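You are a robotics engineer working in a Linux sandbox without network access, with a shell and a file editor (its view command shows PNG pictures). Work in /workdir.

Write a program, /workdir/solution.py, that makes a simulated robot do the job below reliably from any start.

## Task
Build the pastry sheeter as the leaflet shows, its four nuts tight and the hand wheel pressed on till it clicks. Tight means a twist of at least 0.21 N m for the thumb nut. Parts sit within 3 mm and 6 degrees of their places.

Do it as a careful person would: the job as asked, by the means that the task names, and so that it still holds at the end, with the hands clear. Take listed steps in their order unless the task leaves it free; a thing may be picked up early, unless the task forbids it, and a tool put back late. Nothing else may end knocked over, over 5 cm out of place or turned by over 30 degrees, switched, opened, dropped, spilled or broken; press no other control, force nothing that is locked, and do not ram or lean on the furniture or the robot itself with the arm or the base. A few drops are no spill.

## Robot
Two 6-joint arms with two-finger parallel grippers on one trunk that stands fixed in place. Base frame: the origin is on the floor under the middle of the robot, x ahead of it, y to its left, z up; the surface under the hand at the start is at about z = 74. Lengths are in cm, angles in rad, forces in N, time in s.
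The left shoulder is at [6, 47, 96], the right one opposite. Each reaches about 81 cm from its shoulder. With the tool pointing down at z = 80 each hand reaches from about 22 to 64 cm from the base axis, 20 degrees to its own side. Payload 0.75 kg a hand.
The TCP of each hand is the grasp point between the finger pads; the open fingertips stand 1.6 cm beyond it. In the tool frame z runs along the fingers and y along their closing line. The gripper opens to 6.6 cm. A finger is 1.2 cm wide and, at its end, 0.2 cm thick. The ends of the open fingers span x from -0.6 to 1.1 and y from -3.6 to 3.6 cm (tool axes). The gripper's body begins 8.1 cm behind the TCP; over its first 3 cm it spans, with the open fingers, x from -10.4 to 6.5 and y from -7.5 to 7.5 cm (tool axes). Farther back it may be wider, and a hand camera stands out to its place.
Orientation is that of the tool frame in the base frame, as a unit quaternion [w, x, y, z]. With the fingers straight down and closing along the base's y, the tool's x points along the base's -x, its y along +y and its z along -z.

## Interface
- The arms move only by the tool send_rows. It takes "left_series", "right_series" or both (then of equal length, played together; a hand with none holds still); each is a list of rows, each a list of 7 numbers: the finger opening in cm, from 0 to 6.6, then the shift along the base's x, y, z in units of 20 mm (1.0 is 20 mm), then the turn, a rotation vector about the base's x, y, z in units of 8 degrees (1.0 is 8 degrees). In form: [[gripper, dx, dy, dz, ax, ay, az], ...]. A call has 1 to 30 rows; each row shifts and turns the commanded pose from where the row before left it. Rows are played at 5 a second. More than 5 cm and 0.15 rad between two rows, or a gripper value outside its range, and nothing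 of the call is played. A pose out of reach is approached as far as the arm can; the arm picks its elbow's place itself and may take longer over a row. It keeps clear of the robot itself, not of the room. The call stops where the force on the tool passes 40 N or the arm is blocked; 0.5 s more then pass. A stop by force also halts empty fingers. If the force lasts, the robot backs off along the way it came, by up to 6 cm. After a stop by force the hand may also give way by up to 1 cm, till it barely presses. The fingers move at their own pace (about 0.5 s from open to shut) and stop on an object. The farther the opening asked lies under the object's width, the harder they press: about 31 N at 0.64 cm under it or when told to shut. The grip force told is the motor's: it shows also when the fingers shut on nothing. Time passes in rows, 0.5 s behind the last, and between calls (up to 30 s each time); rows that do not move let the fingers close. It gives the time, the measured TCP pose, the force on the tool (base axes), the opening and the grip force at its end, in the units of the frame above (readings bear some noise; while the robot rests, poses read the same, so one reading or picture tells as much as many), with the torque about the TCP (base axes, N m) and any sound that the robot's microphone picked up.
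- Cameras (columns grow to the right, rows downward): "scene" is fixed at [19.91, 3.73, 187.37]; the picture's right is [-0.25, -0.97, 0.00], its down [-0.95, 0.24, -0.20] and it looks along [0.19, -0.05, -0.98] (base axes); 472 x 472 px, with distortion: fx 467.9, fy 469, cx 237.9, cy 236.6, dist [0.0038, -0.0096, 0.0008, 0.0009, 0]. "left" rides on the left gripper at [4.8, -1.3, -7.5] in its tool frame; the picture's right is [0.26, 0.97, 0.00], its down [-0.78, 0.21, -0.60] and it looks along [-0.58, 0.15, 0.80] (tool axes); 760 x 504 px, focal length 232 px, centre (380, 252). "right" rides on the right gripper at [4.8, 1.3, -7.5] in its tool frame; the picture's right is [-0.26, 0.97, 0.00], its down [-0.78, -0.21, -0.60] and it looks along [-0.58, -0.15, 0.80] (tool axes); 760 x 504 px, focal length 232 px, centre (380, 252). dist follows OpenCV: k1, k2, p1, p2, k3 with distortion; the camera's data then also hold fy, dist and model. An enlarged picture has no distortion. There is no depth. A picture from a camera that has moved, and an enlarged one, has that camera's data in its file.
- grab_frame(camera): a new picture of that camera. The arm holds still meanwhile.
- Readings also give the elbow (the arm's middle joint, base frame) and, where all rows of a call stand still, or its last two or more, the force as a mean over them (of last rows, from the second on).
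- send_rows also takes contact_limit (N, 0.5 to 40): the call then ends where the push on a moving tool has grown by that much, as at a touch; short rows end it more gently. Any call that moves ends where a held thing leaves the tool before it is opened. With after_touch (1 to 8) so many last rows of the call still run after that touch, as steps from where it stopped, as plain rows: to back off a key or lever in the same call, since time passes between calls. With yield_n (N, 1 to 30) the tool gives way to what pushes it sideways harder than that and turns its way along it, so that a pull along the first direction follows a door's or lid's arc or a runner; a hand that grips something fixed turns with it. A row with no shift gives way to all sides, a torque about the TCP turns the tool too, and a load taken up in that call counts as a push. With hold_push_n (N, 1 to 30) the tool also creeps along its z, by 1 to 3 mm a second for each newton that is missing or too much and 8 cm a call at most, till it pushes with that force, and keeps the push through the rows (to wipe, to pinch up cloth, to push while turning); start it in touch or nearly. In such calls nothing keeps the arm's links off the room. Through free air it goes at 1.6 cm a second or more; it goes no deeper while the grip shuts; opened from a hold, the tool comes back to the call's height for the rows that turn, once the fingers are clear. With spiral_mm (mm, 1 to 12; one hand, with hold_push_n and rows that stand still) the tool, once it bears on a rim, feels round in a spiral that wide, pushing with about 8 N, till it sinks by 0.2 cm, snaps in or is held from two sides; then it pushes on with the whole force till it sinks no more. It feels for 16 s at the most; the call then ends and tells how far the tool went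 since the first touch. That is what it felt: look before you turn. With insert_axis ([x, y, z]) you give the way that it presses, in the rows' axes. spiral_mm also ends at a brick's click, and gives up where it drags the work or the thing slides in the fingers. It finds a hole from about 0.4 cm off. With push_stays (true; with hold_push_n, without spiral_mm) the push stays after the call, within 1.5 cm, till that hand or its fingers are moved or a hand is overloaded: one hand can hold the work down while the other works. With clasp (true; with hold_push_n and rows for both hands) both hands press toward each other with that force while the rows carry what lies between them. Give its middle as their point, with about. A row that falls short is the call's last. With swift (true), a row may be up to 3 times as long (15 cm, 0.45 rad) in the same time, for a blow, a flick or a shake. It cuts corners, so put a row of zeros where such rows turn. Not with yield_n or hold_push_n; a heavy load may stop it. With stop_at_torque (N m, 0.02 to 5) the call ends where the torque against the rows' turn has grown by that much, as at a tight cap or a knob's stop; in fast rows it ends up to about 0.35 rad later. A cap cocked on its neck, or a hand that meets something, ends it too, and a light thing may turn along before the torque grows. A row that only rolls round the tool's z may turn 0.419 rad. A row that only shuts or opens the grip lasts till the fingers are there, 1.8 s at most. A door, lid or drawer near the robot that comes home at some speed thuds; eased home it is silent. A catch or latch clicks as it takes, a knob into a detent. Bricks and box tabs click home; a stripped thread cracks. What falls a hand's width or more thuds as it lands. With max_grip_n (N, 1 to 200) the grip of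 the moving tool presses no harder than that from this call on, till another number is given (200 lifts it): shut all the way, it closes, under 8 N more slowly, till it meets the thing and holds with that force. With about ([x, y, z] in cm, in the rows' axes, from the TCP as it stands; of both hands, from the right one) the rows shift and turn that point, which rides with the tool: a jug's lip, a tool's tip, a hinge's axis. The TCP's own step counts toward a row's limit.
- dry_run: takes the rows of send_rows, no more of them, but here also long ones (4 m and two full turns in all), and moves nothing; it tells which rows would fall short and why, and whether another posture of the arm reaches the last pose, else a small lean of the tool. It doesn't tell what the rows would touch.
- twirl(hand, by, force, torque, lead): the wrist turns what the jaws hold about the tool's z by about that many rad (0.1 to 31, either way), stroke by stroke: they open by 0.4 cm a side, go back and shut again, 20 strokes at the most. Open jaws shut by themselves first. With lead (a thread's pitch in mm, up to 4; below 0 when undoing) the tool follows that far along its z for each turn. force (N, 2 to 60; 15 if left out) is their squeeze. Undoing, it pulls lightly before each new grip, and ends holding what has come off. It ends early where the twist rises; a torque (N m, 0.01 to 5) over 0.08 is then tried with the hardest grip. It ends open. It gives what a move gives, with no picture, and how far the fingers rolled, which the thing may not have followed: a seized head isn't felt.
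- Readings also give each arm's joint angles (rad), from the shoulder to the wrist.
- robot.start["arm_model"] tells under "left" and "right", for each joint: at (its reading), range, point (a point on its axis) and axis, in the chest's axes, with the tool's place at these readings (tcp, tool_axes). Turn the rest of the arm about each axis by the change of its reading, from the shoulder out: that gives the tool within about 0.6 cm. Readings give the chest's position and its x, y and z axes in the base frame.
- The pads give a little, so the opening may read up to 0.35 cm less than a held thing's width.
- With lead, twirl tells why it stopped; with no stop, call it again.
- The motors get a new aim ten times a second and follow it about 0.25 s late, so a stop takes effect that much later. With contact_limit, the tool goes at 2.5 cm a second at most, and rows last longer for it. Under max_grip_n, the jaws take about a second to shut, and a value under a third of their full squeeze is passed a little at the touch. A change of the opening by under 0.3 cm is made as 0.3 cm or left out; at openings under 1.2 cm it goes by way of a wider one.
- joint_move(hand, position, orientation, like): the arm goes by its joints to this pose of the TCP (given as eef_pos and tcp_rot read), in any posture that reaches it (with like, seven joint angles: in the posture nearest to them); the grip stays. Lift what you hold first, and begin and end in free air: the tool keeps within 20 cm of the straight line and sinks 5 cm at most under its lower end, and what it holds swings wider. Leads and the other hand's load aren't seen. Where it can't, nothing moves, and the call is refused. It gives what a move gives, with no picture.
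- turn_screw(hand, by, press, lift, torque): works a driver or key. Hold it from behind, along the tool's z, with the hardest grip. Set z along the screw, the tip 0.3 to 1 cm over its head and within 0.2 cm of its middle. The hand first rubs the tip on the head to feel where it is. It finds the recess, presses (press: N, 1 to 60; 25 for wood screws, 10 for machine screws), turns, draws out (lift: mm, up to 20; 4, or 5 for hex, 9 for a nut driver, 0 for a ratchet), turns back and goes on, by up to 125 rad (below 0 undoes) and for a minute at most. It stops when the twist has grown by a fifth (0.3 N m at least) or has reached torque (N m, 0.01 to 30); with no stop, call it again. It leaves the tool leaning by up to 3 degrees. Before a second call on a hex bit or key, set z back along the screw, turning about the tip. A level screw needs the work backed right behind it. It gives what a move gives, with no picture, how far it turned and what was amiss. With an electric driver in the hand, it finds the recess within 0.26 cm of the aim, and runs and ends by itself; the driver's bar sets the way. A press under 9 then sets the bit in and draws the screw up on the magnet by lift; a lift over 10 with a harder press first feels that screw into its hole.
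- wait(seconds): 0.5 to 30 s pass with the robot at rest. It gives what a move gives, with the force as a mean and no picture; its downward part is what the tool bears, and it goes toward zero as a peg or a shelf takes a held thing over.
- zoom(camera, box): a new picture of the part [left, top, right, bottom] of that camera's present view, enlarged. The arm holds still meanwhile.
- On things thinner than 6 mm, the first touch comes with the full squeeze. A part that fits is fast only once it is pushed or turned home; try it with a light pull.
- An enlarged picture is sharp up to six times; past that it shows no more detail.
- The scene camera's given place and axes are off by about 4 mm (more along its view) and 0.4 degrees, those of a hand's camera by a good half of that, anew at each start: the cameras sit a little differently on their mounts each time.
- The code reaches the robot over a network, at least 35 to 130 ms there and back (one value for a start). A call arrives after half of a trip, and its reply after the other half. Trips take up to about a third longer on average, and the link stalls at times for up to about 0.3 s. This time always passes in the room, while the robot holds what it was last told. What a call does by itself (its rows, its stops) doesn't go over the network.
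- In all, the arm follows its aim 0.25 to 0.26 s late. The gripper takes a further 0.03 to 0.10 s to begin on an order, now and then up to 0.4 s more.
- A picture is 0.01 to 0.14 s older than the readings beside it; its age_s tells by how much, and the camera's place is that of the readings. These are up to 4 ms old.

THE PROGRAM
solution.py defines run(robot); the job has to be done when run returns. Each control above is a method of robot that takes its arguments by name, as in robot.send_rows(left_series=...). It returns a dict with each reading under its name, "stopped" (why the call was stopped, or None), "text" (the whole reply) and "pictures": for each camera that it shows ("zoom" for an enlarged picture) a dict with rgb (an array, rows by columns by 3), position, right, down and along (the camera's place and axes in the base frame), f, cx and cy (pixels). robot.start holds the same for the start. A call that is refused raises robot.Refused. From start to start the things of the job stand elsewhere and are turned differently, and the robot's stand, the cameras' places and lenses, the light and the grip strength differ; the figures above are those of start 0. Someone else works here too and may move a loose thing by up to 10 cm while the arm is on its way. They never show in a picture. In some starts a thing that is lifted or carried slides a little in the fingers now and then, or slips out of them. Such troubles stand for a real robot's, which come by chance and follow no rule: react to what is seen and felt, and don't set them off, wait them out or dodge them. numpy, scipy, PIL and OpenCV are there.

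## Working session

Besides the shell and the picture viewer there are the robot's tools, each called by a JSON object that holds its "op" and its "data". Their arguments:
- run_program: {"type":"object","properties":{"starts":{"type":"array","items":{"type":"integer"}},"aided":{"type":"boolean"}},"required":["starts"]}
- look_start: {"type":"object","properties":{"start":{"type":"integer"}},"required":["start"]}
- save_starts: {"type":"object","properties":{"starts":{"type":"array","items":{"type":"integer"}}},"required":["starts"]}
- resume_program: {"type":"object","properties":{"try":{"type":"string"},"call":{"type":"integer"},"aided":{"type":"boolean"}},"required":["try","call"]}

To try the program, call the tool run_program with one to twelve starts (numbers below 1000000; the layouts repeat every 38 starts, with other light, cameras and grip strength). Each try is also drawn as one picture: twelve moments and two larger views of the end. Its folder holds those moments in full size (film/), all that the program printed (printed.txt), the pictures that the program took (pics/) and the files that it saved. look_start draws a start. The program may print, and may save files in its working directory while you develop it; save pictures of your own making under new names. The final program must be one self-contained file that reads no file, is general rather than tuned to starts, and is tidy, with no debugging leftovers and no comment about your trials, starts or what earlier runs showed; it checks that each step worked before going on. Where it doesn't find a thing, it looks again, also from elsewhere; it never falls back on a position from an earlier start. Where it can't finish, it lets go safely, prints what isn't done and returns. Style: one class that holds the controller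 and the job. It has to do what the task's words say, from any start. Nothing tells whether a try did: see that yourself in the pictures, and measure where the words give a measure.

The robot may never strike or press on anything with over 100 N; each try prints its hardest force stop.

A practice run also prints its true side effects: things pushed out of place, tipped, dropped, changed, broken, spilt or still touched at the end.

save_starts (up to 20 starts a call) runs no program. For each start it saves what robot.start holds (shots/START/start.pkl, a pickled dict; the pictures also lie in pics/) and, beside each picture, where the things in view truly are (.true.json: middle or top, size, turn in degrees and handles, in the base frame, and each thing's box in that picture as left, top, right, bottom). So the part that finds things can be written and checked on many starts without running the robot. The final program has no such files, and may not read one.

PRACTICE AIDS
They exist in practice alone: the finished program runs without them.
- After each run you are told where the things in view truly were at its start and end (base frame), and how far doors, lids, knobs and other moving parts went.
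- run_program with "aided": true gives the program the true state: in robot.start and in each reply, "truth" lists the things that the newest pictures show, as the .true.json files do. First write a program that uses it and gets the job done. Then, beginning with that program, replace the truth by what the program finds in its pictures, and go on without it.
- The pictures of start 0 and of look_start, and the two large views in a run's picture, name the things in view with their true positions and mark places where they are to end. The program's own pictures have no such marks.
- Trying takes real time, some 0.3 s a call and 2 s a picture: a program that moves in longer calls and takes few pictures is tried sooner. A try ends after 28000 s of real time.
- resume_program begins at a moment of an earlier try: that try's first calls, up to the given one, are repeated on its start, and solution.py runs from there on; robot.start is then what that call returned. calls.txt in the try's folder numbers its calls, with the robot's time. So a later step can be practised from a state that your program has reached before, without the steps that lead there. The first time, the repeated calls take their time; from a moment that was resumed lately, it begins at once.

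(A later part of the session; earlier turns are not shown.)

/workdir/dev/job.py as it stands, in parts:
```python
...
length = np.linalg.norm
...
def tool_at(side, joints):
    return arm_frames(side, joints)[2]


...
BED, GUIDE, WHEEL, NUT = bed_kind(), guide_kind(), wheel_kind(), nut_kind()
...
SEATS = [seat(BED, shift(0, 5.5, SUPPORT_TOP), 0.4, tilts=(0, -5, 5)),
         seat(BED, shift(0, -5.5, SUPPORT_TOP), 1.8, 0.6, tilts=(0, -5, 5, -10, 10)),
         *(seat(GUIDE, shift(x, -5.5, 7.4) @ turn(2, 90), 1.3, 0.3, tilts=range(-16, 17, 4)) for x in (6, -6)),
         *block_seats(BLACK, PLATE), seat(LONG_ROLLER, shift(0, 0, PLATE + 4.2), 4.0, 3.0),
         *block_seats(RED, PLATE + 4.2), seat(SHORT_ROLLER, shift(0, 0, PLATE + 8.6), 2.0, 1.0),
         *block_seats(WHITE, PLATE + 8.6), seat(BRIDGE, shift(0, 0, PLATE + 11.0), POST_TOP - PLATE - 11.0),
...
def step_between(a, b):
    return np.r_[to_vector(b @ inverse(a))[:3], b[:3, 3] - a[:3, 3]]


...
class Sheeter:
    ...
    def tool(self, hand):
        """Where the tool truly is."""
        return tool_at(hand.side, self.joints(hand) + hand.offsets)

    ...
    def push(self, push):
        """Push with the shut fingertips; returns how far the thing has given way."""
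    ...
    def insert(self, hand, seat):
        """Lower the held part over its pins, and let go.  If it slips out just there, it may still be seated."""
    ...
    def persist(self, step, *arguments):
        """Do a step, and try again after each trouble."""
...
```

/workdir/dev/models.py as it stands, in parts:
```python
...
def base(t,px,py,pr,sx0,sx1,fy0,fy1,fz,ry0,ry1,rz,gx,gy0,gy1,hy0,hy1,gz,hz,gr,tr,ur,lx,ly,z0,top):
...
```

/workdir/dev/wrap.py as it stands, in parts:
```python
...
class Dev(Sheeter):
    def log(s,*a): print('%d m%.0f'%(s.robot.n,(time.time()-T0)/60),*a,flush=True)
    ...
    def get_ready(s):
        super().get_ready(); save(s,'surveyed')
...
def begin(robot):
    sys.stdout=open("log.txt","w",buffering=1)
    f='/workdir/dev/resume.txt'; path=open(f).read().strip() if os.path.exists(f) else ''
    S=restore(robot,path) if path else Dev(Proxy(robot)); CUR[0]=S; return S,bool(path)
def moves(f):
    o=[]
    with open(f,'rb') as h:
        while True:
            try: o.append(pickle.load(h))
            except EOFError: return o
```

```bash
cd /workdir && cat dev/wrap.py; cat dev/ev.sh
```

```text
import sys,pickle,time,os,json,traceback,functools; sys.path.insert(0,'/workdir/dev')
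import job
from job import *
np.set_printoptions(precision=2,suppress=True,linewidth=220)
class Proxy:
    def __init__(s,r,n=0): s.r=r; s.n=n; s.start=r.start; s.Refused=r.Refused; s.fmax=0
    def __getattr__(s,k):
        f=getattr(s.r,k)
        def g(**a):
            s.n+=1; o=f(**a)
            if o.get('stopped'): print('   STOP',s.n,k,o['stopped'][:100])
            t=o.get('text','')
            if 'short by' in t and k!='dry_run': print('   SHORT',s.n,t[t.find('(row'):t.find('(row')+90].split('\n')[0])
            for l in t.splitlines():
                if any(w in l.lower() for w in ('sound','heard','click','thud','crack')): print('   HEARD',s.n,l[:150])
            return o
        return g
OBJ=list(KINDS)+list(SEATS)
class P(pickle.Pickler):
    def persistent_id(s,o):
        if isinstance(o,Record):
            for i,x in enumerate(OBJ):
                if x is o: return i
class U(pickle.Unpickler):
    def persistent_load(s,i): return OBJ[i]
def save(S,tag):
    d={k:v for k,v in vars(S).items() if k!='robot'}; d['n']=S.robot.n
    P(open(f'state_{S.robot.n:04d}_{tag}.pkl','wb')).dump(d)
def restore(robot,f):
    d=U(open(f,'rb')).load(); S=Dev.__new__(Dev); S.robot=Proxy(robot,d.pop('n')); vars(S).update(d); return S
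def desc(g):
    z=g.pose[:3,2]; return '%+.1f/%+.0f%s'%(carry(g.pose,PAD[None])[0,0],np.degrees(np.arcsin(np.clip(z[0] if abs(z[1])<.05 else np.hypot(*z[:2]),-1,1))),('*' if g.width==5.4 else '')+('' if g.final else '~'))
def vec(a,b):
    v=to_vector(inverse(a)@b); return 'mm%s deg%s'%((v[3:]*10).round(1),np.degrees(v[:3]).round(1))
def overlay(view,shape,pose,name):
    im=np.ascontiguousarray(view.rgb[:,:,::-1].clip(0,255).astype(np.uint8))
    for p in visible_edges(view,shape,pose).places: cv2.circle(im,(int(round(p[0]*8)),int(round(p[1]*8))),7,(255,0,255),-1,cv2.LINE_AA,3)
    os.makedirs('ov',exist_ok=True); cv2.imwrite(f'ov/{name}.jpg',im)
CUR=[None]; T0=time.time()
_locate=job.locate
def locate_(view,shape,poses,*a,**k):
    f=_locate(view,shape,poses,*a,**k); S=CUR[0]; who=sys._getframe(1).f_code.co_name
    if getattr(view,'hand',None) and who not in('recognise','thread_left'):
        name=next((k.name for k in KINDS if k.shape is shape),'?')
        print('    %d %s %s sc %.2f n %d %s'%(S.robot.n,who,name[:9],f.score,f.seen,vec(poses[0],f.pose)))
        overlay(view,shape,f.pose,'%04d_%s'%(S.robot.n,who))
        if os.path.exists('/workdir/dev/keepviews'):
            pickle.dump((view.rgb,view.focal,view.centre+.5,view.pose,view.blockers,name,poses,a,k,f.pose),open('ov/%04d.pkl'%S.robot.n,'wb'))
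    return f
job.locate=locate_
_tell=job.tell_apart
def tell_(view,part,found):
    p=_tell(view,part,found)
    if apart(p,found.pose)[1]>90: print('    FLIPPED',part.name)
    return p
job.tell_apart=tell_
class Dev(Sheeter):
    def log(s,*a): print('%d m%.0f'%(s.robot.n,(time.time()-T0)/60),*a,flush=True)
    def send(s,hand,aims,**k):
        a0,q0=hand.aim.copy(),s.joints(hand)
        try: super().send(hand,aims,**k)
        finally:
            with open('moves.pkl','ab') as f: pickle.dump(dict(n=s.robot.n,side=hand.side,a0=a0,q0=q0,aims=np.array(aims),q=s.joints(hand),F=s.reading[hand.side+'_wrist_force'],T=s.reading[hand.side+'_wrist_torque'],held=hand.part and hand.part.kind.name,who=[sys._getframe(i).f_code.co_name for i in (1,2,3,4)],t=s.reading['clock']),f)
    def make_out(s,view,part,centre,radius,without=(),rivals=()):
        t=time.process_time(); raw=[(r.pose,r.score) for r in rivals]; f=super().make_out(view,part,centre,radius,without,rivals)
        print('    %d MAKE_OUT %s r%.0f sc %.2f%s n %d at %s up %.0f/%.0f %.0fs'%(s.robot.n,part.name[:9],radius,f.score,'=' if any(f is r for r in rivals) else '',f.seen,f.pose[:3,3].round(1),*np.degrees(np.arccos(f.pose[2,[2,0]].clip(-1,1))),time.process_time()-t))
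        overlay(view,part.shape,f.pose,'%04d_make_out'%s.robot.n)
        pickle.dump((view.rgb,view.focal,view.centre+.5,view.pose,view.blockers,part.name,centre,radius,s.world(without=without)),open('ov/%04d_mo.pkl'%s.robot.n,'wb'))
        return f
    def nudge(s,part):
        a=part.pose[:2,3]; super().nudge(part); s.log('NUDGE',part.kind.name,a,part.pose[:2,3]-a)
    def shift_machine(s,f,l):
        s.log('MACHINE sc %.2f'%f.score,vec(s.base,f.pose)); super().shift_machine(f,l)
    def get_ready(s):
        super().get_ready(); save(s,'surveyed')
    def scene_view(s):
        v=super().scene_view(); pickle.dump((v.rgb.clip(0,255).astype(np.uint8),v.focal,v.centre+.5,v.pose),open('scene_%04d.pkl'%s.robot.n,'wb')); return v
    def survey(s):
        before=list(s.parts); super().survey(); s.log('survey',' '.join('%s(%.0f,%.0f)%s'%(p.kind.name[:2]+p.kind.name.split()[-1][:2],*p.pose[:2,3],('?%.0f'%p.doubt if p.doubt else '')+('r%.0f'%np.degrees(np.arccos(min(1,p.pose[2,2]))) if p.stray else '')) for p in s.parts if not p.seat and not any(p is q for q in before)))
    def adjust(s):
        m=super().adjust(); s._m=m; return m
    def calibrate(s):
        try: super().calibrate()
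        finally:
            s.log('calib base',s.base[:2,3],'yaw %.1f'%np.degrees(np.arctan2(*s.base[1::-1,0])),'misfit',getattr(s,'_m',np.zeros(0)).round(1),'scene',s.scene_error[:2,3])
            for h in s.hands: print('   ',h.side,np.degrees(h.offsets),vec(np.eye(4),h.skew))
    def plan(s,parts,seat,**k):
        t=time.process_time(); p=super().plan(parts,seat,**k)
        s.log('plan',seat.kind.name,'%.0fs'%(time.process_time()-t),p and 'cost %.1f %s %s %s'%(p.cost,p.hand.side,desc(p.grasp),'' if not p.meeting else 'via %s %s'%(p.meeting.pose[:3,3].round(),desc(p.meeting.take) if p.meeting.taker else 'table')))
        return p
    def settle(s,hand,goal,*a,**k):
        n=s.robot.n; super().settle(hand,goal,*a,**k); print('    %d settle %d %s'%(s.robot.n,s.robot.n-n,vec(goal,s.tool(hand))))
    def slide(s,hand,goal,*a,**k):
        super().slide(hand,goal,*a,**k)
        if sys._getframe(1).f_code.co_name not in('settle','let_go'): print('    %d slide %s F%s d%.1f'%(s.robot.n,(step_between(goal,s.tool(hand))[3:]*10).round(1),np.round(s.reading[hand.side+'_wrist_force']),joints_for(hand.side,goal)[1]))
    def set_jaws(s,hand,o,*a):
        super().set_jaws(hand,o,*a)
        if o==0: print('    %d shut %.2f'%(s.robot.n,s.width(hand)))
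    def mount(s,seat):
        save(s,'s%d'%[x is seat for x in SEATS].index(True)); return super().mount(seat)
    def seek(s,hand,way,*a):
        t=s.tool(hand); super().seek(hand,way,*a); print('    %d SEEK %s %s'%(s.robot.n,(step_between(t,s.tool(hand))[3:]*10).round(1),np.degrees(step_between(t,s.tool(hand))[:3]).round(1)))
    def screw(s,stroke,nut,twists,step):
        n=len(twists); r=super().screw(stroke,nut,twists,step)
        print('    %d SCREW %s lean %.0f arc %.1f left %.1f -> %.1f peak %.2f w%.2f |'%(s.robot.n,stroke.hand.side[0],np.degrees(np.arcsin(np.hypot(*stroke.grasp[:2,2]))),stroke.arc,10*(nut.pose[2,3]-86.9),*r,s.width(stroke.hand)),' '.join('%.0f'%(100*t) for t in twists[n:])); return r
    def tighten(s,nut):
        save(s,'tighten'); super().tighten(nut)
    def recover(s):
        s.log('RECOVER',[s.width(h) for h in s.hands]); super().recover(); save(s,'rec')
def begin(robot):
    sys.stdout=open("log.txt","w",buffering=1)
    f='/workdir/dev/resume.txt'; path=open(f).read().strip() if os.path.exists(f) else ''
    S=restore(robot,path) if path else Dev(Proxy(robot)); CUR[0]=S; return S,bool(path)
def moves(f):
    o=[]
    with open(f,'rb') as h:
        while True:
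            try: o.append(pickle.load(h))
            except EOFError: return o
#!/bin/sh
for d in /workdir/runs/$1*; do echo "== $(basename $d)"; grep 'rouble\|NUDGE\|MACHINE\|Giving\|FLIPPED\|HEARD\|STOP\|SHORT\|SEEK\|DONE\|FAILED\|Error\|INJECT\|MAKE_OUT\|survey.*r[0-9]' $d/log.txt | grep -v 'sank and bears\|raise \|injected\|thud\|rouble: stopped' | sed 's/send_rows stopped in//; s/  */ /g; s/; the commanded.*//' | cut -c1-${2:-110} | uniq -c | sed 's/^ *1 *//' | head -${3:-30}; done
```

```bash
cd /workdir && python3 - <<'E'
s=open('dev/wrap.py').read()
s=s.replace("    def shift_machine(s,f,l):","""    def push(s,p):
        s.log('PUSH',p.hand.side,'cost %.0f'%p.cost,getattr(p,'on_base',None),p.distance,'lean %.0f'%np.degrees(np.arcsin(p.tool[:3,2]@p.way)),p.tool[:3,3]); d=super().push(p); s.log('PUSHED %.1f'%d); return d
    def shift_machine(s,f,l):""")
open('dev/wrap.py','w').write(s)
E
sed -i "s/NUDGE\\\\|/NUDGE\\\\|PUSH\\\\|/" dev/ev.sh; ls dev/resume.txt dev/keepviews 2>&1; cat dev/resume.txt; cat > solution.py <<'E'
import os; os.environ['OMP_NUM_THREADS']=os.environ['OPENBLAS_NUM_THREADS']='1'
import sys; sys.path.insert(0,'/workdir/dev')
from wrap import *
class X(Dev):
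    def send(s,hand,aims,**k):
        who=[f.name for f in traceback.extract_stack()]
        if 'push' in who and 'travel' not in who and len(aims)>7:
            for i in range(0,len(aims),4):
                try: super().send(hand,aims[i:i+4],**k)
                finally: print('      F',np.round(s.reading[hand.side+'_wrist_force']),s.tool(hand)[:3,3],(tool_at(hand.side,hand.aim+hand.offsets)-s.tool(hand))[:3,3])
        else: super().send(hand,aims,**k)
    def plan_shove(s,seat):
        keep=s.parts
        if seat.kind is WHEEL: s.parts=[]
        try: return super().plan_shove(seat)
        finally: s.parts=keep
def run(robot):
    s,resumed=begin(robot); s.__class__=X
    try:
        s.get_ready()
        for seat in SEATS[:2]+SEATS[-1:]: s.persist(s.bring_near,seat)
        s.log('DONE',s.base[:2,3],np.degrees(np.arctan2(*s.base[1::-1,0])))
    except Exception: traceback.print_exc(file=sys.stdout); s.log('FAILED')
E
```

```text
ls: cannot access 'dev/resume.txt': No such file or directory
ls: cannot access 'dev/keepviews': No such file or directory
cat: dev/resume.txt: No such file or directory
```

{"op": "run_program", "data": {"starts": [9,22,23,32]}}

```text
start 9: the program ran to its end; ended at 341 s after 261 calls; force stops 0; side effects: none; picture: runs/040_start9/film.png
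truly, at the start (base frame, cm): sheeter base middle [51.5, -15.0, 81.1], turned -3.0 degrees; black bearing block middle [31.7, -27.0, 76.1], turned -110.0 degrees; black bearing block middle [33.2, -36.9, 76.1], turned -113.0 degrees; red bearing block middle [65.3, -37.5, 76.2], turned -170.0 degrees; red bearing block middle [30.9, -14.4, 76.2], turned 78.0 degrees; white bearing block middle [33.4, -48.2, 75.2], turned -85.0 degrees; white bearing block middle [33.2, -53.5, 75.2], turned -80.0 degrees; long-axle roller middle [30.4, 16.2, 77.0], turned 180.0 degrees; short-axle roller middle [38.0, 17.7, 77.0], turned 180.0 degrees; steel dough bed middle [49.6, 11.1, 75.4], turned -53.0 degrees; yellow dough guide middle [61.0, -28.1, 74.9], turned -112.0 degrees; steel dough bed middle [56.8, 16.5, 75.4], turned -53.0 degrees; yellow dough guide middle [59.7, -38.5, 74.9], turned 174.0 degrees; bridge plate middle [44.1, -39.2, 75.5], turned -88.0 degrees; thumb nut middle [38.1, 1.1, 74.7], turned 142.0 degrees; thumb nut middle [36.7, -7.9, 74.7], turned 84.0 degrees
truly, at the end (base frame, cm): sheeter base middle [51.5, -15.0, 81.1], turned -3.0 degrees; black bearing block middle [31.7, -27.0, 76.1], turned -110.0 degrees; black bearing block middle [33.2, -36.9, 76.1], turned -113.0 degrees; red bearing block middle [65.3, -37.5, 76.2], turned -170.0 degrees; red bearing block middle [30.9, -14.4, 76.2], turned 78.0 degrees; white bearing block middle [33.4, -48.2, 75.2], turned -85.0 degrees; white bearing block middle [33.2, -53.5, 75.2], turned -80.0 degrees; long-axle roller middle [30.4, 16.2, 77.0], turned 180.0 degrees; short-axle roller middle [38.0, 17.7, 77.0], turned 180.0 degrees; steel dough bed middle [49.6, 11.1, 75.4], turned -53.0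 degrees; yellow dough guide middle [61.0, -28.1, 74.9], turned -112.0 degrees; steel dough bed middle [56.8, 16.5, 75.4], turned -53.0 degrees; yellow dough guide middle [59.7, -38.5, 74.9], turned 174.0 degrees; bridge plate middle [44.1, -39.2, 75.5], turned -88.0 degrees; thumb nut middle [38.1, 1.1, 74.7], turned 142.0 degrees; thumb nut middle [36.7, -7.9, 74.7], turned 84.0 degrees

start 22: the program ran to its end; ended at 378 s after 282 calls; force stops 6, the hardest at 40 N; side effects: none; picture: runs/040_start22/film.png
truly, at the start (base frame, cm): sheeter base middle [50.1, 1.2, 81.1], turned -93.0 degrees; black bearing block middle [43.3, -14.9, 76.1], turned -86.0 degrees; black bearing block middle [33.7, -19.0, 76.1], turned 94.0 degrees; red bearing block middle [63.3, -15.7, 76.2], turned 141.0 degrees; red bearing block middle [50.2, -43.5, 76.2], turned -86.0 degrees; white bearing block middle [34.5, -33.6, 75.2], turned -79.0 degrees; white bearing block middle [30.8, -39.9, 75.2], turned -61.0 degrees; long-axle roller middle [30.9, 26.6, 77.0], turned 169.0 degrees; short-axle roller middle [38.6, 26.6, 77.0], turned 169.0 degrees; steel dough bed middle [49.5, 29.0, 75.4], turned -101.0 degrees; yellow dough guide middle [72.1, -26.3, 74.9], turned -121.0 degrees; steel dough bed middle [58.3, 27.2, 75.4], turned -101.0 degrees; yellow dough guide middle [56.9, -16.3, 74.9], turned -7.0 degrees; bridge plate middle [45.5, -30.0, 75.5], turned -90.0 degrees; thumb nut middle [35.3, 9.9, 74.7], turned -99.0 degrees; thumb nut middle [30.5, 1.8, 74.7], turned 69.0 degrees
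truly, at the end (base frame, cm): sheeter base middle [50.1, 1.0, 81.1], turned -94.0 degrees; black bearing block middle [43.3, -14.9, 76.1], turned -86.0 degrees; black bearing block middle [33.7, -19.0, 76.1], turned 94.0 degrees; red bearing block middle [63.3, -15.7, 76.2], turned 141.0 degrees; red bearing block middle [50.2, -43.5, 76.2], turned -86.0 degrees; white bearing block middle [34.5, -33.6, 75.2], turned -79.0 degrees; white bearing block middle [30.8, -39.9, 75.2], turned -61.0 degrees; long-axle roller middle [30.9, 26.6, 77.0], turned 169.0 degrees; short-axle roller middle [38.6, 26.6, 77.0], turned 169.0 degrees; steel dough bed middle [49.5, 29.0, 75.4], turned -101.0 degrees; yellow dough guide middle [72.1, -26.3, 74.9], turned -121.0 degrees; steel dough bed middle [58.3, 27.2, 75.4], turned -101.0 degrees; yellow dough guide middle [56.9, -16.3, 74.9], turned -7.0 degrees; bridge plate middle [45.5, -30.0, 75.5], turned -90.0 degrees; thumb nut middle [35.3, 9.9, 74.7], turned -99.0 degrees; thumb nut middle [30.5, 1.8, 74.7], turned 69.0 degrees

start 23: the program ran to its end; ended at 345 s after 276 calls; force stops 5, the hardest at 40 N; side effects: none; picture: runs/040_start23/film.png
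truly, at the start (base frame, cm): sheeter base middle [46.7, 12.6, 81.1], turned -7.0 degrees; black bearing block middle [26.0, -2.8, 76.1], turned 85.0 degrees; black bearing block middle [26.7, 2.6, 76.1], turned -93.0 degrees; red bearing block middle [27.0, -13.2, 76.2], turned -96.0 degrees; red bearing block middle [28.5, -17.5, 76.2], turned -90.0 degrees; white bearing block middle [29.3, -22.9, 75.2], turned -96.0 degrees; white bearing block middle [30.7, -28.8, 75.2], turned -93.0 degrees; long-axle roller middle [26.0, 37.2, 77.0], turned -171.0 degrees; short-axle roller middle [33.3, 39.8, 77.0], turned -171.0 degrees; steel dough bed middle [44.5, 43.3, 75.4], turned -84.0 degrees; yellow dough guide middle [44.3, -4.0, 74.9], turned 90.0 degrees; steel dough bed middle [53.4, 44.2, 75.4], turned -84.0 degrees; yellow dough guide middle [59.2, -28.6, 74.9], turned 86.0 degrees; bridge plate middle [43.0, -18.6, 75.5], turned -103.0 degrees; thumb nut middle [24.6, 8.0, 74.7], turned -114.0 degrees; thumb nut middle [31.0, 14.2, 74.7], turned 153.0 degrees
truly, at the end (base frame, cm): sheeter base middle [46.7, 11.5, 81.1], turned -13.0 degrees; black bearing block middle [26.0, -2.8, 76.1], turned 85.0 degrees; black bearing block middle [26.7, 2.6, 76.1], turned -93.0 degrees; red bearing block middle [27.0, -13.2, 76.2], turned -96.0 degrees; red bearing block middle [28.5, -17.5, 76.2], turned -90.0 degrees; white bearing block middle [29.3, -22.9, 75.2], turned -96.0 degrees; white bearing block middle [30.7, -28.8, 75.2], turned -93.0 degrees; long-axle roller middle [26.0, 37.2, 77.0], turned -171.0 degrees; short-axle roller middle [33.3, 39.8, 77.0], turned -171.0 degrees; steel dough bed middle [44.5, 43.3, 75.4], turned -84.0 degrees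; yellow dough guide middle [44.3, -4.0, 74.9], turned 90.0 degrees; steel dough bed middle [53.4, 44.2, 75.4], turned -84.0 degrees; yellow dough guide middle [59.2, -28.6, 74.9], turned 86.0 degrees; bridge plate middle [43.0, -18.6, 75.5], turned -103.0 degrees; thumb nut middle [24.6, 8.0, 74.7], turned -114.0 degrees; thumb nut middle [31.0, 14.2, 74.7], turned 153.0 degrees

start 32: the program ran to its end; ended at 362 s after 264 calls; force stops 0; side effects: none; picture: runs/040_start32/film.png
truly, at the start (base frame, cm): sheeter base middle [52.1, 0.5, 81.1], turned 79.0 degrees; black bearing block middle [32.5, -7.6, 76.1], turned -93.0 degrees; black bearing block middle [32.4, -18.6, 76.1], turned 83.0 degrees; red bearing block middle [31.6, -28.2, 76.2], turned -82.0 degrees; red bearing block middle [32.7, -32.7, 76.2], turned -85.0 degrees; white bearing block middle [31.4, -37.0, 75.2], turned -85.0 degrees; white bearing block middle [35.7, -43.4, 75.2], turned 98.0 degrees; long-axle roller middle [30.8, 24.5, 77.0], turned 171.0 degrees; short-axle roller middle [38.6, 24.7, 77.0], turned 171.0 degrees; steel dough bed middle [49.4, 26.9, 75.4], turned -89.0 degrees; yellow dough guide middle [55.8, -39.3, 74.9], turned 167.0 degrees; steel dough bed middle [58.4, 27.1, 75.4], turned -89.0 degrees; yellow dough guide middle [55.0, -28.8, 74.9], turned 110.0 degrees; bridge plate middle [44.3, -29.4, 75.5], turned -90.0 degrees; thumb nut middle [36.1, 9.2, 74.7], turned -130.0 degrees; thumb nut middle [37.0, 1.0, 74.7], turned 39.0 degrees
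truly, at the end (base frame, cm): sheeter base middle [52.1, 0.5, 81.1], turned 79.0 degrees; black bearing block middle [32.5, -7.6, 76.1], turned -93.0 degrees; black bearing block middle [32.4, -18.6, 76.1], turned 83.0 degrees; red bearing block middle [31.6, -28.2, 76.2], turned -82.0 degrees; red bearing block middle [32.7, -32.7, 76.2], turned -85.0 degrees; white bearing block middle [31.4, -37.0, 75.2], turned -85.0 degrees; white bearing block middle [35.7, -43.4, 75.2], turned 98.0 degrees; long-axle roller middle [30.8, 24.5, 77.0], turned 171.0 degrees; short-axle roller middle [38.6, 24.7, 77.0], turned 171.0 degrees; steel dough bed middle [49.4, 26.9, 75.4], turned -89.0 degrees; yellow dough guide middle [55.8, -39.3, 74.9], turned 167.0 degrees; steel dough bed middle [58.4, 27.1, 75.4], turned -89.0 degrees; yellow dough guide middle [55.0, -28.8, 74.9], turned 110.0 degrees; bridge plate middle [44.3, -29.4, 75.5], turned -90.0 degrees; thumb nut middle [36.1, 9.2, 74.7], turned -130.0 degrees; thumb nut middle [37.0, 1.0, 74.7], turned 39.0 degrees
```

```bash
cd /workdir; ls runs | tail -6; for n in 22 23; do grep -v 'sight_base\|settle' runs/040_start$n/log.txt | cut -c1-150 | sed -n '1,3p;5,22p'; done; for n in 9 32; do grep -v 'sight_base\|settle' runs/040_start$n/log.txt | cut -c1-150; done
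```

```text
038_start16
038_start4
040_start22
040_start23
040_start32
040_start9
48 m2 calib base [50.27  1.21] yaw -92.9 misfit [1.2 1.3 0.9 1.1 0.7 1.8 0.6 0.9 0.8 1.4] scene [-0.04  0.67]
    left [-1.28  0.99 -1.48  4.17  1.03 -0.42] mm[-1.6  1.1  1.3] deg[-0.  -0.1 -0. ]
    right [ 0.72  0.55 -0.58 -2.28 -0.01  2.63] mm[1.4 0.7 3.3] deg[0.2 0.1 0.1]
57 m2 PUSH left cost 12 (array([-10.62,   7.61,   0.65]), array([1., 0., 0.])) 4 lean 25 [58.1  13.95 76.01]
    58 shut 0.00
    64 slide [-1.5  0.  -2. ] F[ 2. -0.  5.] d53.1
      F [-19.  17.   6.] [58.6  13.41 75.73] [-0.3  -1.73  1.07]
      F [-18.  25.   6.] [59.53 13.18 75.6 ] [-1.34 -3.39  1.22]
   STOP 69 send_rows stopped in row 3 (left hand): the force on the tool passed its limit at 40 N (the readings are from 
      F [12. -6. -2.] [59.77 13.22 75.5 ] [0. 0. 0.]
    70 slide [ 2.2 -2.8 11.8] F[ 20. -10.  -7.] d54.4
70 m3 PUSHED 0.0
81 m3 MACHINE sc 0.60 mm[0.8 0.3 4.5] deg[-0.  -0.2 -0.5]
83 m3 MACHINE sc 0.65 mm[1.  0.  0.6] deg[-0.4 -0.3 -0.2]
93 m3 survey 
93 m3 PUSH left cost 12 (array([-10.62,   7.61,   0.65]), array([1., 0., 0.])) 4 lean 25 [58.1  13.95 76.01]
    93 shut 0.00
    100 slide [ 3.3 -1.3  4.5] F[-5.  2.  6.] d53.1
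      F [-17.  14.   5.] [58.39 13.33 75.93] [-0.09 -1.2   0.73]
      F [-19.  22.   6.] [59.32 13.27 75.71] [-1.11 -3.02  1.04]
   STOP 107 send_rows stopped in row 4 (left hand): the force on the tool passed its limit at 40 N (the readings are from 
41 m2 calib base [47.42 11.97] yaw -7.8 misfit [0.9 0.4 0.3 0.7 0.7 1.5 1.1 0.6 1.  0.9] scene [ 0.71 -0.32]
    left [ 0.03  0.09 -0.06 -1.69 -2.72  0.18] mm[ 1.6  0.2 -9.2] deg[0.3 0.1 0.1]
    right [ 0.49  0.71 -0.51 -3.69  0.37  1.65] mm[-0.2  2.4  2.8] deg[-0.1  0.   0. ]
50 m2 PUSH left cost 20 (array([9.31, 8.68, 0.65]), array([-0., -1.,  0.])) 8 lean 23 [57.82 21.28 76.23]
    51 shut 0.00
    55 slide [-0.1  0.3 -0.4] F[-17.   6.   6.] d49.9
      F [-19.  14.   6.] [57.96 20.45 76.04] [ 0.   -1.37  0.85]
      F [-21.  24.   7.] [58.47 20.38 75.83] [-0.79 -3.25  1.08]
      F [-20.  30.   9.] [58.89 19.84 75.86] [-1.56 -4.66  1.05]
   STOP 60 send_rows stopped in row 4 (left hand): the force on the tool passed its limit at 40 N (the readings are from 
      F [12. -5. -1.] [59.41 19.44 75.85] [0. 0. 0.]
    61 slide [ 4.2 -1.5 11.7] F[20. -8. -8.] d51.4
61 m2 PUSHED 0.9
72 m3 MACHINE sc 0.75 mm[ 2.3  1.2 -4.4] deg[ 0.   0.  -0.4]
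74 m3 MACHINE sc 0.68 mm[3.1 1.2 0.7] deg[ 0.1 -0.  -1.2]
84 m3 survey 
84 m3 PUSH left cost 20 (array([9.31, 8.68, 0.65]), array([-0., -1.,  0.])) 8 lean 22 [58.22 20.26 76.23]
    84 shut 0.00
    91 slide [-0.2  0.3  1.6] F[-17.   7.   5.] d50.6
      F [-15.  13.   6.] [58.31 19.5  76.33] [ 0.06 -1.43  0.75]
      F [-23.  25.   8.] [58.72 19.34 76.11] [-0.83 -3.22  0.92]
41 m1 calib base [ 51.18 -15.32] yaw -3.4 misfit [0.5 1.2 1.4 0.9 1.  1.8 0.4 0.9 0.5 0.9] scene [-0.18  0.38]
    left [-0.72 -0.01  0.32  0.71 -1.2   0.15] mm[ 3.1  2.1 -0.7] deg[-0.2 -0.  -0.1]
    right [-0.94 -0.17  0.21  1.43  1.52  0.89] mm[ 5.5 -0.3 -2. ] deg[ 0.2 -0.3 -0.3]
50 m2 survey brpl(44,-39) dobe(49,11) dobe(57,16) loro(30,18) shro(38,18)?1 hawh(57,-49) rebl(65,-38) rebl(30,-15) blbl(33,-38) blbl(31,-28) whbl(33,-
50 m2 PUSH right cost 36 (array([10.62, -7.61,  0.65]), array([-0.91, -0.42,  0.  ])) 8 lean -23 [ 63.36 -23.51  76.01]
    51 shut 0.00
    55 slide [ 1.3 -0.3  1. ] F[-20.  -6.   6.] d54.5
      F [25.  7. -8.] [ 61.93 -24.26  76.3 ] [0.56 0.1  2.54]
      F [21.  5. -5.] [ 60.41 -25.12  76.94] [0.25 0.23 1.72]
      F [20.  5. -6.] [ 58.54 -25.74  76.72] [0.27 0.13 1.78]
      F [ 19.   6. -10.] [ 56.26 -26.41  76.03] [0.72 0.08 2.31]
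      F [17.  4. -9.] [ 54.81 -26.87  76.07] [ 0.78 -0.    2.16]
    64 slide [0.5 0.4 0.5] F[17.  4. -9.] d45.3
    65 slide [-0.1 -0.5 -1.6] F[-2. -0. -9.] d46.5
65 m2 PUSHED 7.9
76 m3 MACHINE sc 0.69 mm[48.5 10.8 -1.6] deg[-0.2  0.1 17.1]
78 m3 MACHINE sc 0.60 mm[ 0.1 -0.3  0.1] deg[-0.3  0.1 -0.7]
88 m3 survey 
88 m3 PUSH right cost 40 (array([10.62, -7.61,  0.65]), array([-0.91, -0.42,  0.  ])) 8 lean -23 [ 63.43 -23.36  76.01]
    88 shut 0.00
    92 slide [ 0.1 -0.6  0.7] F[6. 1. 5.] d54.6
      F [25.  7. -9.] [ 62.21 -24.    76.03] [0.78 0.12 2.88]
      F [22.  4. -4.] [ 60.92 -24.97  76.95] [0.2  0.33 1.77]
      F [21.  5. -4.] [ 58.92 -25.54  76.83] [0.31 0.14 1.72]
      F [16.  3. -7.] [ 56.83 -26.3   76.33] [0.52 0.14 2.05]
      F [18.  5. -9.] [ 55.06 -26.7   75.86] [ 0.87 -0.03  2.39]
    98 slide [-0.4  0.6 -1.5] F[18.  5. -9.] d45.7
    99 slide [-1.3  0.3 -3. ] F[-3. -2. -9.] d46.7
99 m3 PUSHED 8.0
110 m3 MACHINE sc 0.69 mm[49.  10.8 -1.6] deg[-0.2  0.1 16.5]
112 m3 MACHINE sc 0.61 mm[ 0.1 -0.4  0. ] deg[-0.3  0.1 -0.7]
122 m4 survey 
122 m4 PUSH right cost 40 (array([10.62, -7.61,  0.65]), array([-0.91, -0.42,  0.  ])) 8 lean -23 [ 63.41 -23.38  76.01]
    122 shut 0.00
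    126 slide [ 0.  -0.2  0.2] F[-22.  -6.   7.] d54.6
      F [26.  8. -8.] [ 61.86 -24.27  76.34] [0.59 0.2  2.49]
      F [22.  6. -4.] [ 60.34 -25.09  76.94] [0.25 0.26 1.72]
      F [19.  5. -6.] [ 58.33 -25.8   76.69] [0.39 0.2  1.8 ]
      F [19.  4. -9.] [ 56.01 -26.49  75.86] [0.84 0.14 2.47]
      F [ 18.   5. -10.] [ 55.03 -26.78  75.89] [0.88 0.04 2.37]
    133 slide [-0.4 -0.  -1.3] F[ 18.   5. -10.] d45.7
    134 slide [-2.  -0.4 -2.7] F[-2. -1. -9.] d46.7
134 m4 PUSHED 8.0
145 m4 MACHINE sc 0.69 mm[49.2 10.9 -1.6] deg[-0.2  0.1 16.6]
147 m4 MACHINE sc 0.60 mm[-0.1 -0.1  0.1] deg[-0.3  0.1 -0.7]
157 m4 survey 
157 m4 PUSH right cost 40 (array([10.62, -7.61,  0.65]), array([-0.91, -0.42,  0.  ])) 8 lean -23 [ 63.4  -23.4   76.01]
    157 shut 0.00
    161 slide [-0.3 -0.6  0.5] F[-20.  -8.   6.] d54.5
      F [24.  7. -8.] [ 62.15 -24.01  76.1 ] [0.72 0.13 2.81]
      F [23.  5. -3.] [ 60.8  -24.94  76.93] [0.21 0.3  1.79]
      F [20.  5. -4.] [ 58.88 -25.48  76.85] [0.27 0.07 1.7 ]
      F [20.  3. -6.] [ 56.81 -26.26  76.42] [0.48 0.09 1.95]
      F [17.  4. -9.] [ 55.06 -26.85  75.85] [0.83 0.09 2.41]
    167 slide [ 0.1 -0.6 -1.7] F[17.  4. -9.] d45.6
    168 slide [-1.7  0.7 -1.9] F[ -3.   0. -10.] d46.7
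168 m5 PUSHED 8.0
179 m5 MACHINE sc 0.69 mm[49.  10.9 -1.5] deg[-0.2  0.1 16.5]
181 m5 MACHINE sc 0.58 mm[ 0.2 -0.   0.2] deg[-0.1  0.  -0.7]
191 m5 survey 
191 m5 PUSH right cost 40 (array([10.62, -7.61,  0.65]), array([-0.91, -0.42,  0.  ])) 8 lean -23 [ 63.38 -23.42  76.01]
    191 shut 0.00
    195 slide [2.4 0.5 2.7] F[8. 2. 5.] d54.5
      F [ 25.   8. -10.] [ 62.47 -23.7   75.85] [0.99 0.05 3.21]
      F [28.  7. -7.] [ 61.35 -24.54  76.76] [0.32 0.16 2.1 ]
      F [20.  6. -5.] [ 59.55 -25.22  76.95] [0.34 0.11 1.72]
      F [19.  5. -5.] [ 57.63 -25.96  76.57] [0.48 0.12 1.91]
      F [17.  5. -9.] [ 55.49 -26.55  75.89] [ 0.83 -0.02  2.41]
      F [18.  5. -9.] [ 54.96 -26.7   75.91] [ 0.91 -0.06  2.34]
    202 slide [-0.8  1.  -1.1] F[18.  5. -9.] d45.6
    203 slide [-2.1  0.  -2.4] F[ -3.  -1. -10.] d46.7
203 m5 PUSHED 8.0
214 m6 MACHINE sc 0.70 mm[49.2 11.  -1.5] deg[-0.2  0.1 16.6]
216 m6 MACHINE sc 0.59 mm[ 0. -0.  0.] deg[-0.3  0.  -0.7]
226 m6 survey 
226 m6 PUSH right cost 40 (array([10.62, -7.61,  0.65]), array([-0.91, -0.42,  0.  ])) 8 lean -23 [ 63.38 -23.42  76.01]
    226 shut 0.00
    230 slide [-0.8  1.1 -0. ] F[-21.  -6.   5.] d54.5
      F [25.  9. -8.] [ 62.16 -23.85  76.05] [0.85 0.08 2.84]
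      F [22.  5. -5.] [ 60.99 -24.78  76.93] [0.24 0.25 1.8 ]
      F [20.  4. -4.] [ 59.05 -25.29  76.93] [0.4  0.02 1.63]
      F [19.  4. -6.] [ 57.09 -26.16  76.48] [0.57 0.15 1.92]
      F [17.  5. -9.] [ 54.95 -26.81  75.97] [0.93 0.05 2.28]
      F [ 18.   5. -10.] [ 54.94 -26.8   75.97] [0.94 0.05 2.28]
    237 slide [-1.  -0.1 -0.4] F[ 18.   5. -10.] d45.6
    238 slide [-2.7  0.3 -1.5] F[ -3.  -1. -10.] d46.6
238 m6 PUSHED 8.1
249 m6 MACHINE sc 0.69 mm[49.5 11.1 -1.5] deg[-0.2  0.1 16.7]
251 m6 MACHINE sc 0.59 mm[ 0.1 -0.5  0.2] deg[-0.3 -0.  -0.7]
261 m6 survey 
261 m6 DONE [ 51.14 -15.33] -2.969473338198797
52 m2 calib base [52.33  0.35] yaw 79.5 misfit [1.5 1.4 1.1 1.  1.1 0.6 1.6 0.7 1.2 1.6] scene [-0.02  0.25]
    left [ 1.09 -0.23  0.17 -3.28 -0.67 -0.35] mm[-1.5  0.8  0.7] deg[0.2 0.1 0.1]
    right [ 0.05 -0.46  0.58  0.03 -1.25  1.03] mm[-1.   0.4 -1.8] deg[-0.   0.1  0.1]
61 m2 survey brpl(44,-30) dobe(50,27) dobe(59,27) loro(31,26)?2 shro(39,25)?1 hawh(59,-18) rebl(32,-28) rebl(33,-33) blbl(33,-19) blbl(33,-8) whbl(36,
61 m2 PUSH left cost 20 (array([10.62, -7.61,  0.65]), array([-0.91,  0.42,  0.  ])) 4 lean 15 [62.27 11.4  76.21]
    62 shut 0.00
    66 slide [-1.  -0.3 -0.9] F[ 5. -3.  4.] d56.1
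      F [ 26. -11. -10.] [61.74 10.86 76.07] [ 0.76 -0.73  3.55]
      F [ 6.  6. -6.] [61.62 10.85 76.  ] [-0.25 -2.3   3.58]
      F [26.  4. -7.] [61.6  10.83 75.99] [-1.37 -3.87  3.54]
      F [25.  4. -1.] [61.6  10.83 75.99] [-1.37 -3.87  3.54]
    71 slide [20.8 33.  -2.2] F[25.  4. -1.] d55.6
    72 slide [-0.4  2.7 -5.3] F[-1. -1. -8.] d55.6
72 m3 PUSHED 0.1
83 m3 MACHINE sc 0.67 mm[ 0.9 -0.5 -0.7] deg[ 0.  -0.4 -0. ]
85 m3 MACHINE sc 0.63 mm[ 1.2 -0.4  0.4] deg[ 0.1 -0.2  0.1]
95 m3 survey 
95 m3 PUSH left cost 20 (array([10.62, -7.61,  0.65]), array([-0.91,  0.42,  0.  ])) 4 lean 15 [62.21 11.31 76.21]
    95 shut 0.00
    99 slide [-0.9 -0.  -0.2] F[-21.  10.   6.] d56.1
      F [ 26. -10.  -9.] [61.7  10.84 75.89] [ 0.66 -0.86  3.66]
      F [26. -3. -9.] [61.68 10.82 75.9 ] [-0.42 -2.39  3.64]
      F [14. 10. -6.] [61.7  10.8  75.87] [-1.54 -3.92  3.66]
      F [14. 10.  0.] [61.7  10.8  75.87] [-1.54 -3.92  3.66]
    104 slide [22.4 33.5 -3.4] F[14. 10.  0.] d55.6
    105 slide [-0.6 -0.3 -2.8] F[-3.  1. -8.] d55.7
105 m4 PUSHED 0.0
116 m4 MACHINE sc 0.67 mm[ 0.9 -0.5 -0.8] deg[ 0.  -0.4 -0. ]
118 m4 MACHINE sc 0.63 mm[ 1.  -0.2  0.3] deg[ 0.1 -0.2  0.1]
128 m4 survey 
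128 m4 PUSH left cost 20 (array([10.62, -7.61,  0.65]), array([-0.91,  0.42,  0.  ])) 4 lean 15 [62.21 11.31 76.21]
    128 shut 0.00
    132 slide [-1.2  0.6 -1.7] F[-20.  10.   6.] d56.1
      F [ 26. -10.  -9.] [61.87 10.82 76.11] [ 0.22 -1.15  3.42]
      F [27. -3. -8.] [61.87 10.8  76.01] [-0.88 -2.73  3.51]
      F [29.  3. -8.] [61.83 10.78 76.01] [-1.67 -3.9   3.52]
    136 slide [23.8 33.3 -2.1] F[29.  3. -8.] d55.6
    137 slide [-1.6 -1.  -3.9] F[-1. -0. -8.] d55.7
137 m4 PUSHED 0.0
148 m4 MACHINE sc 0.67 mm[ 0.9 -0.5 -0.8] deg[ 0.  -0.4 -0.1]
150 m5 MACHINE sc 0.63 mm[ 1.  -0.2  0.3] deg[ 0.1 -0.1  0.1]
160 m5 survey 
160 m5 PUSH left cost 20 (array([10.62, -7.61,  0.65]), array([-0.91,  0.42,  0.  ])) 4 lean 15 [62.21 11.31 76.21]
    160 shut 0.00
    164 slide [2.2 1.2 1. ] F[-10.   6.   6.] d56.1
      F [ 27.  -7. -10.] [61.81 10.82 76.1 ] [ 0.01 -1.63  3.42]
      F [26. -0. -8.] [61.79 10.78 76.08] [-1.08 -3.13  3.44]
      F [28.  2. -8.] [61.79 10.77 76.09] [-1.63 -3.9   3.44]
    172 slide [23.4 33.3 -1.2] F[28.  2. -8.] d55.6
    173 slide [ 0.4  0.3 -1.8] F[-3.  1. -8.] d55.6
173 m5 PUSHED 0.0
184 m5 MACHINE sc 0.67 mm[ 0.9 -0.5 -0.7] deg[ 0.  -0.4 -0.1]
186 m5 MACHINE sc 0.63 mm[ 1.  -0.4  0.6] deg[ 0.1 -0.1  0.1]
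196 m6 survey 
196 m6 PUSH left cost 20 (array([10.62, -7.61,  0.65]), array([-0.91,  0.42,  0.  ])) 4 lean 15 [62.21 11.31 76.21]
    196 shut 0.00
    201 slide [ 2.1 -1.3  4.9] F[-15.   8.   7.] d56.1
      F [23. -9. -9.] [62.02 10.78 76.13] [ 0.39 -0.78  3.44]
      F [ 29.  -6. -10.] [61.9  10.77 76.15] [-0.61 -2.33  3.4 ]
      F [ 30.   2. -10.] [61.86 10.76 76.16] [-1.7  -3.88  3.37]
      F [ 30.   2. -10.] [61.86 10.76 76.16] [-1.7  -3.88  3.37]
    207 slide [24.1 33.2 -0.6] F[ 30.   2. -10.] d55.6
    208 slide [ 2.7 -1.   4.3] F[16. -9. -9.] d55.6
208 m6 PUSHED 0.0
219 m6 MACHINE sc 0.67 mm[ 0.9 -0.5 -0.7] deg[-0.  -0.4 -0.1]
221 m6 MACHINE sc 0.62 mm[ 0.7 -0.3  0.6] deg[ 0.1 -0.1  0.1]
231 m6 survey 
231 m6 PUSH left cost 20 (array([10.62, -7.61,  0.65]), array([-0.91,  0.42,  0.  ])) 4 lean 15 [62.21 11.31 76.21]
    231 shut 0.00
    235 slide [-0.1 -0.6  0.2] F[-20.  10.   6.] d56.1
      F [ 26. -11. -10.] [61.82 10.82 76.13] [ 0.63 -0.75  3.54]
      F [ 28.  -7. -10.] [61.73 10.82 76.12] [-0.43 -2.35  3.48]
      F [27.  2. -7.] [61.73 10.8  76.1 ] [-1.57 -3.92  3.43]
      F [27.  5. -2.] [61.72 10.8  76.1 ] [-1.56 -3.92  3.43]
    240 slide [22.7 33.5 -1.1] F[27.  5. -2.] d55.6
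    241 slide [-0.1  0.5 -2.4] F[ 2. -1. -8.] d55.6
241 m7 PUSHED 0.0
252 m7 MACHINE sc 0.67 mm[ 0.9 -0.5 -0.7] deg[ 0.  -0.4 -0. ]
254 m7 MACHINE sc 0.63 mm[ 1.  -0.3  0.4] deg[ 0.1 -0.1  0.1]
264 m7 survey 
264 m7 DONE [52.26  0.27] 79.50325979458235
```

```bash
cd /workdir && export OMP_NUM_THREADS=1 OPENBLAS_NUM_THREADS=1 && cat > dev/t1.py <<'E'
from wrap import *
import glob
def tau(m):
    q=m['q']; T=tool_at(m['side'],q); J=np.array([step_between(T,tool_at(m['side'],q+1e-5*np.eye(6)[i]))/1e-5 for i in range(6)])
    return J[:,:3]@m['T']+J[:,3:]@m['F']/100
for d in ('040_start23','040_start32'):
    for m in moves(f'runs/{d}/moves.pkl'):
        if m['n'] in (57,58,59,93,94,95,68,69,70,71) and 'slide' in m['who']: print(d[-2:],m['n'],'defl',(1000*(m['aims'][-1]-m['q'])).round(),'tau',tau(m).round(1))
R=[]
for f in glob.glob('runs/0[234]*/moves.pkl'):
    for m in moves(f):
        if 'T' in m and 'aims' in m: R.append((f[5:17],m['n'],tau(m),1000*(m['aims'][-1]-m['q']),np.round(m['F']),m['who']))
for j in (0,1,2,3,4):
    for r in sorted(R,key=lambda r:-abs(r[2][j]))[:3]: print(j,r[0],r[1],r[2].round(1),r[3].round(),r[4],r[5][-2:])
for r in sorted(R,key=lambda r:-length(r[4]))[:5]: print('F',r[0],r[1],r[4],r[5][-2:])
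E
python3 dev/t1.py; grep -h -B3 -A3 'snap' runs/038_start1/log.txt runs/038_start10/log.txt| cut -c1-170
```

```text
23 57 defl [-21.  -7. -12.  -6.  -2.  -1.] tau [ 2.4  0.8  6.   1.1  2.9 -0.1]
23 58 defl [-55.  -8. -15. -15.  -6.  -4.] tau [ 7.3  1.7  7.8  2.   3.3 -0.2]
23 59 defl [-80.  -4. -24. -11.  -1. -11.] tau [10.7  1.1  7.8  2.5  3.2 -0.3]
23 93 defl [-23.  -2. -18.   2.  -4. -12.] tau [ 2.6  0.7  5.   0.9  2.8 -0.1]
23 94 defl [-52.  -3. -20. -20.  -1.  -5.] tau [ 6.9  1.2  7.9  1.9  3.8 -0.2]
23 95 defl [-84.  -4. -22. -21.  -7. -13.] tau [-0.5 -0.3 -1.  -0.1 -0.7  0.1]
32 68 defl [ -6. -56.   9.  -5. -18.   6.] tau [ 3.5  0.9 -4.5  0.  -3.9 -0. ]
32 69 defl [-32. -54.   5. -14. -12.   4.] tau [ 5.8  3.4  1.2  1.  -1.  -0.1]
32 70 defl [-59. -53.   5. -25. -13.   6.] tau [11.9  0.2 -3.8  1.2 -4.1 -0.2]
32 71 defl [-59. -53.   5. -25. -13.   6.] tau [11.4 -3.4 -5.6  0.9 -4.3 -0.2]
0 040_start32/ 240 [12.6 -3.  -5.6  1.1 -4.6 -0.2] [-61. -52.   5. -21.  -6.  11.] [27.  5. -2.] ['slide', 'slide']
0 040_start32/ 206 [12.5  1.7 -3.6  1.3 -4.5 -0.2] [-60. -50.  -1. -11.  10.  -2.] [ 30.   2. -10.] ['slide', 'slide']
0 040_start32/ 136 [12.1  0.7 -3.9  1.2 -4.4 -0.2] [-61. -57.  10. -21.  -4.   4.] [29.  3. -8.] ['slide', 'slide']
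1 036_start7/m 197 [ -0.1 -11.8  -9.8   0.1  -4.6  -0. ] [ 4.  1.  5. -1. -7. -3.] [18. 15. 15.] ['slide', 'lower']
1 037_start1/m 497 [-1.2 11.3  1.3 -0.3 -2.7  0. ] [  -1. -111.  -21.    8.    8.   -2.] [ 11.  23. -25.] ['slide', 'slide']
1 037_start1/m 502 [-0.7 10.1  0.5 -0.3 -4.4  0. ] [   1. -116.   19.    1.  -11.   -0.] [ 12.  28. -22.] ['slide', 'slide']
2 036_start0/m 1024 [-0.6  8.7 10.6  0.   6.2 -0.1] [ -1. -33.   6.   7. -13.   8.] [-27.  21. -13.] ['screw', 'screw']
2 036_start7/m 1027 [-0.7 10.  10.5  0.1  5.6 -0.1] [ -1. -31.  -3.   1.  -1.   9.] [-20. -23. -15.] ['screw', 'screw']
2 036_start7/m 1029 [-0.6  8.3 10.  -0.1  6.  -0.1] [  1. -31.  -2.   2.  -3.   9.] [-22. -24. -12.] ['screw', 'screw']
3 040_start23/ 130 [11.6  1.   8.3  2.7  3.7 -0.3] [-80.  -2. -28. -13.  -2. -12.] [-21.  33.  10.] ['slide', 'slide']
3 031_start14/ 1225 [-0.5 -0.5  6.7 -2.7  3.3 -0.1] [ 18.  -1. -21.  21.  -5.   5.] [-19. -21.  10.] ['slide', 'run']
3 031_start14/ 1226 [-1.  -0.7  6.3 -2.7  3.1 -0.1] [ 22.  -5. -21.  25.  -7.  11.] [-18. -21.  10.] ['slide', 'run']
4 036_start7/m 999 [ 0.5 -3.3 -7.7 -0.1 -7.  -0. ] [ -8. -53.  50.  27. -37.  -1.] [25. 27.  4.] ['slide', 'settle']
4 036_start7/m 858 [ 4.  -2.6 -7.4 -0.2 -6.9 -0. ] [ -6. -56.  13.  -0. -16.   4.] [ 33. -16.   1.] ['tighten', 'tighten']
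4 036_start7/m 195 [-0.2 -3.1 -7.4 -0.1 -6.9 -0. ] [  2. -56.   9.   4.  -9.  -3.] [30. 26. -1.] ['slide', 'settle']
F 040_start23/ 130 [-21.  33.  10.] ['slide', 'slide']
F 036_start7/m 195 [30. 26. -1.] ['slide', 'settle']
F 036_start7/m 196 [30. 26. -1.] ['slide', 'settle']
F 036_start7/m 563 [27. 26. -3.] ['slide', 'settle']
F 037_start1/m 502 [ 12.  28. -22.] ['slide', 'slide']
    1370 SEEK [5.8 1.7 7.4] [-1.4  0.1  0.2]
    1371 SEEK [-9.4  3.6 -6.6] [ 1.   1.2 -1.9]
   STOP 1372 send_rows stopped in row 2 (right hand): it sank and bears again, or is held from two sides; the commanded pos
   HEARD 1372 heard: snap
    1372 SEEK [ 2.  16.  -2.3] [-0.1 -1.6  1.9]
    1373 slide [-0.6  0.7  0.7] F[  7.   4. -14.] d40.4
    1374 feel hand whee sc 0.50 n 193 mm[-0.6 -0.4  1.1] deg[ 0.2  1.3 -4.9]
--
   STOP 1478 send_rows stopped in row 2 (right hand): it sank and bears again, or is held from two sides; the commanded pos
    1478 SEEK [ 0.8 17.9 -0.1] [0.1 0.9 0. ]
   STOP 1479 send_rows stopped in row 2 (right hand): it sank and bears again, or is held from two sides; the commanded pos
   HEARD 1479 heard: snap
    1479 SEEK [-0.3  1.6  1.5] [-2.7  2.  -1.1]
    1480 slide [0.1 1.2 0.5] F[ 14.   5. -16.] d44.3
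    1481 feel hand whee sc 0.56 n 173 mm[-0.5  0.5  0.1] deg[1.  2.2 0.3]
```

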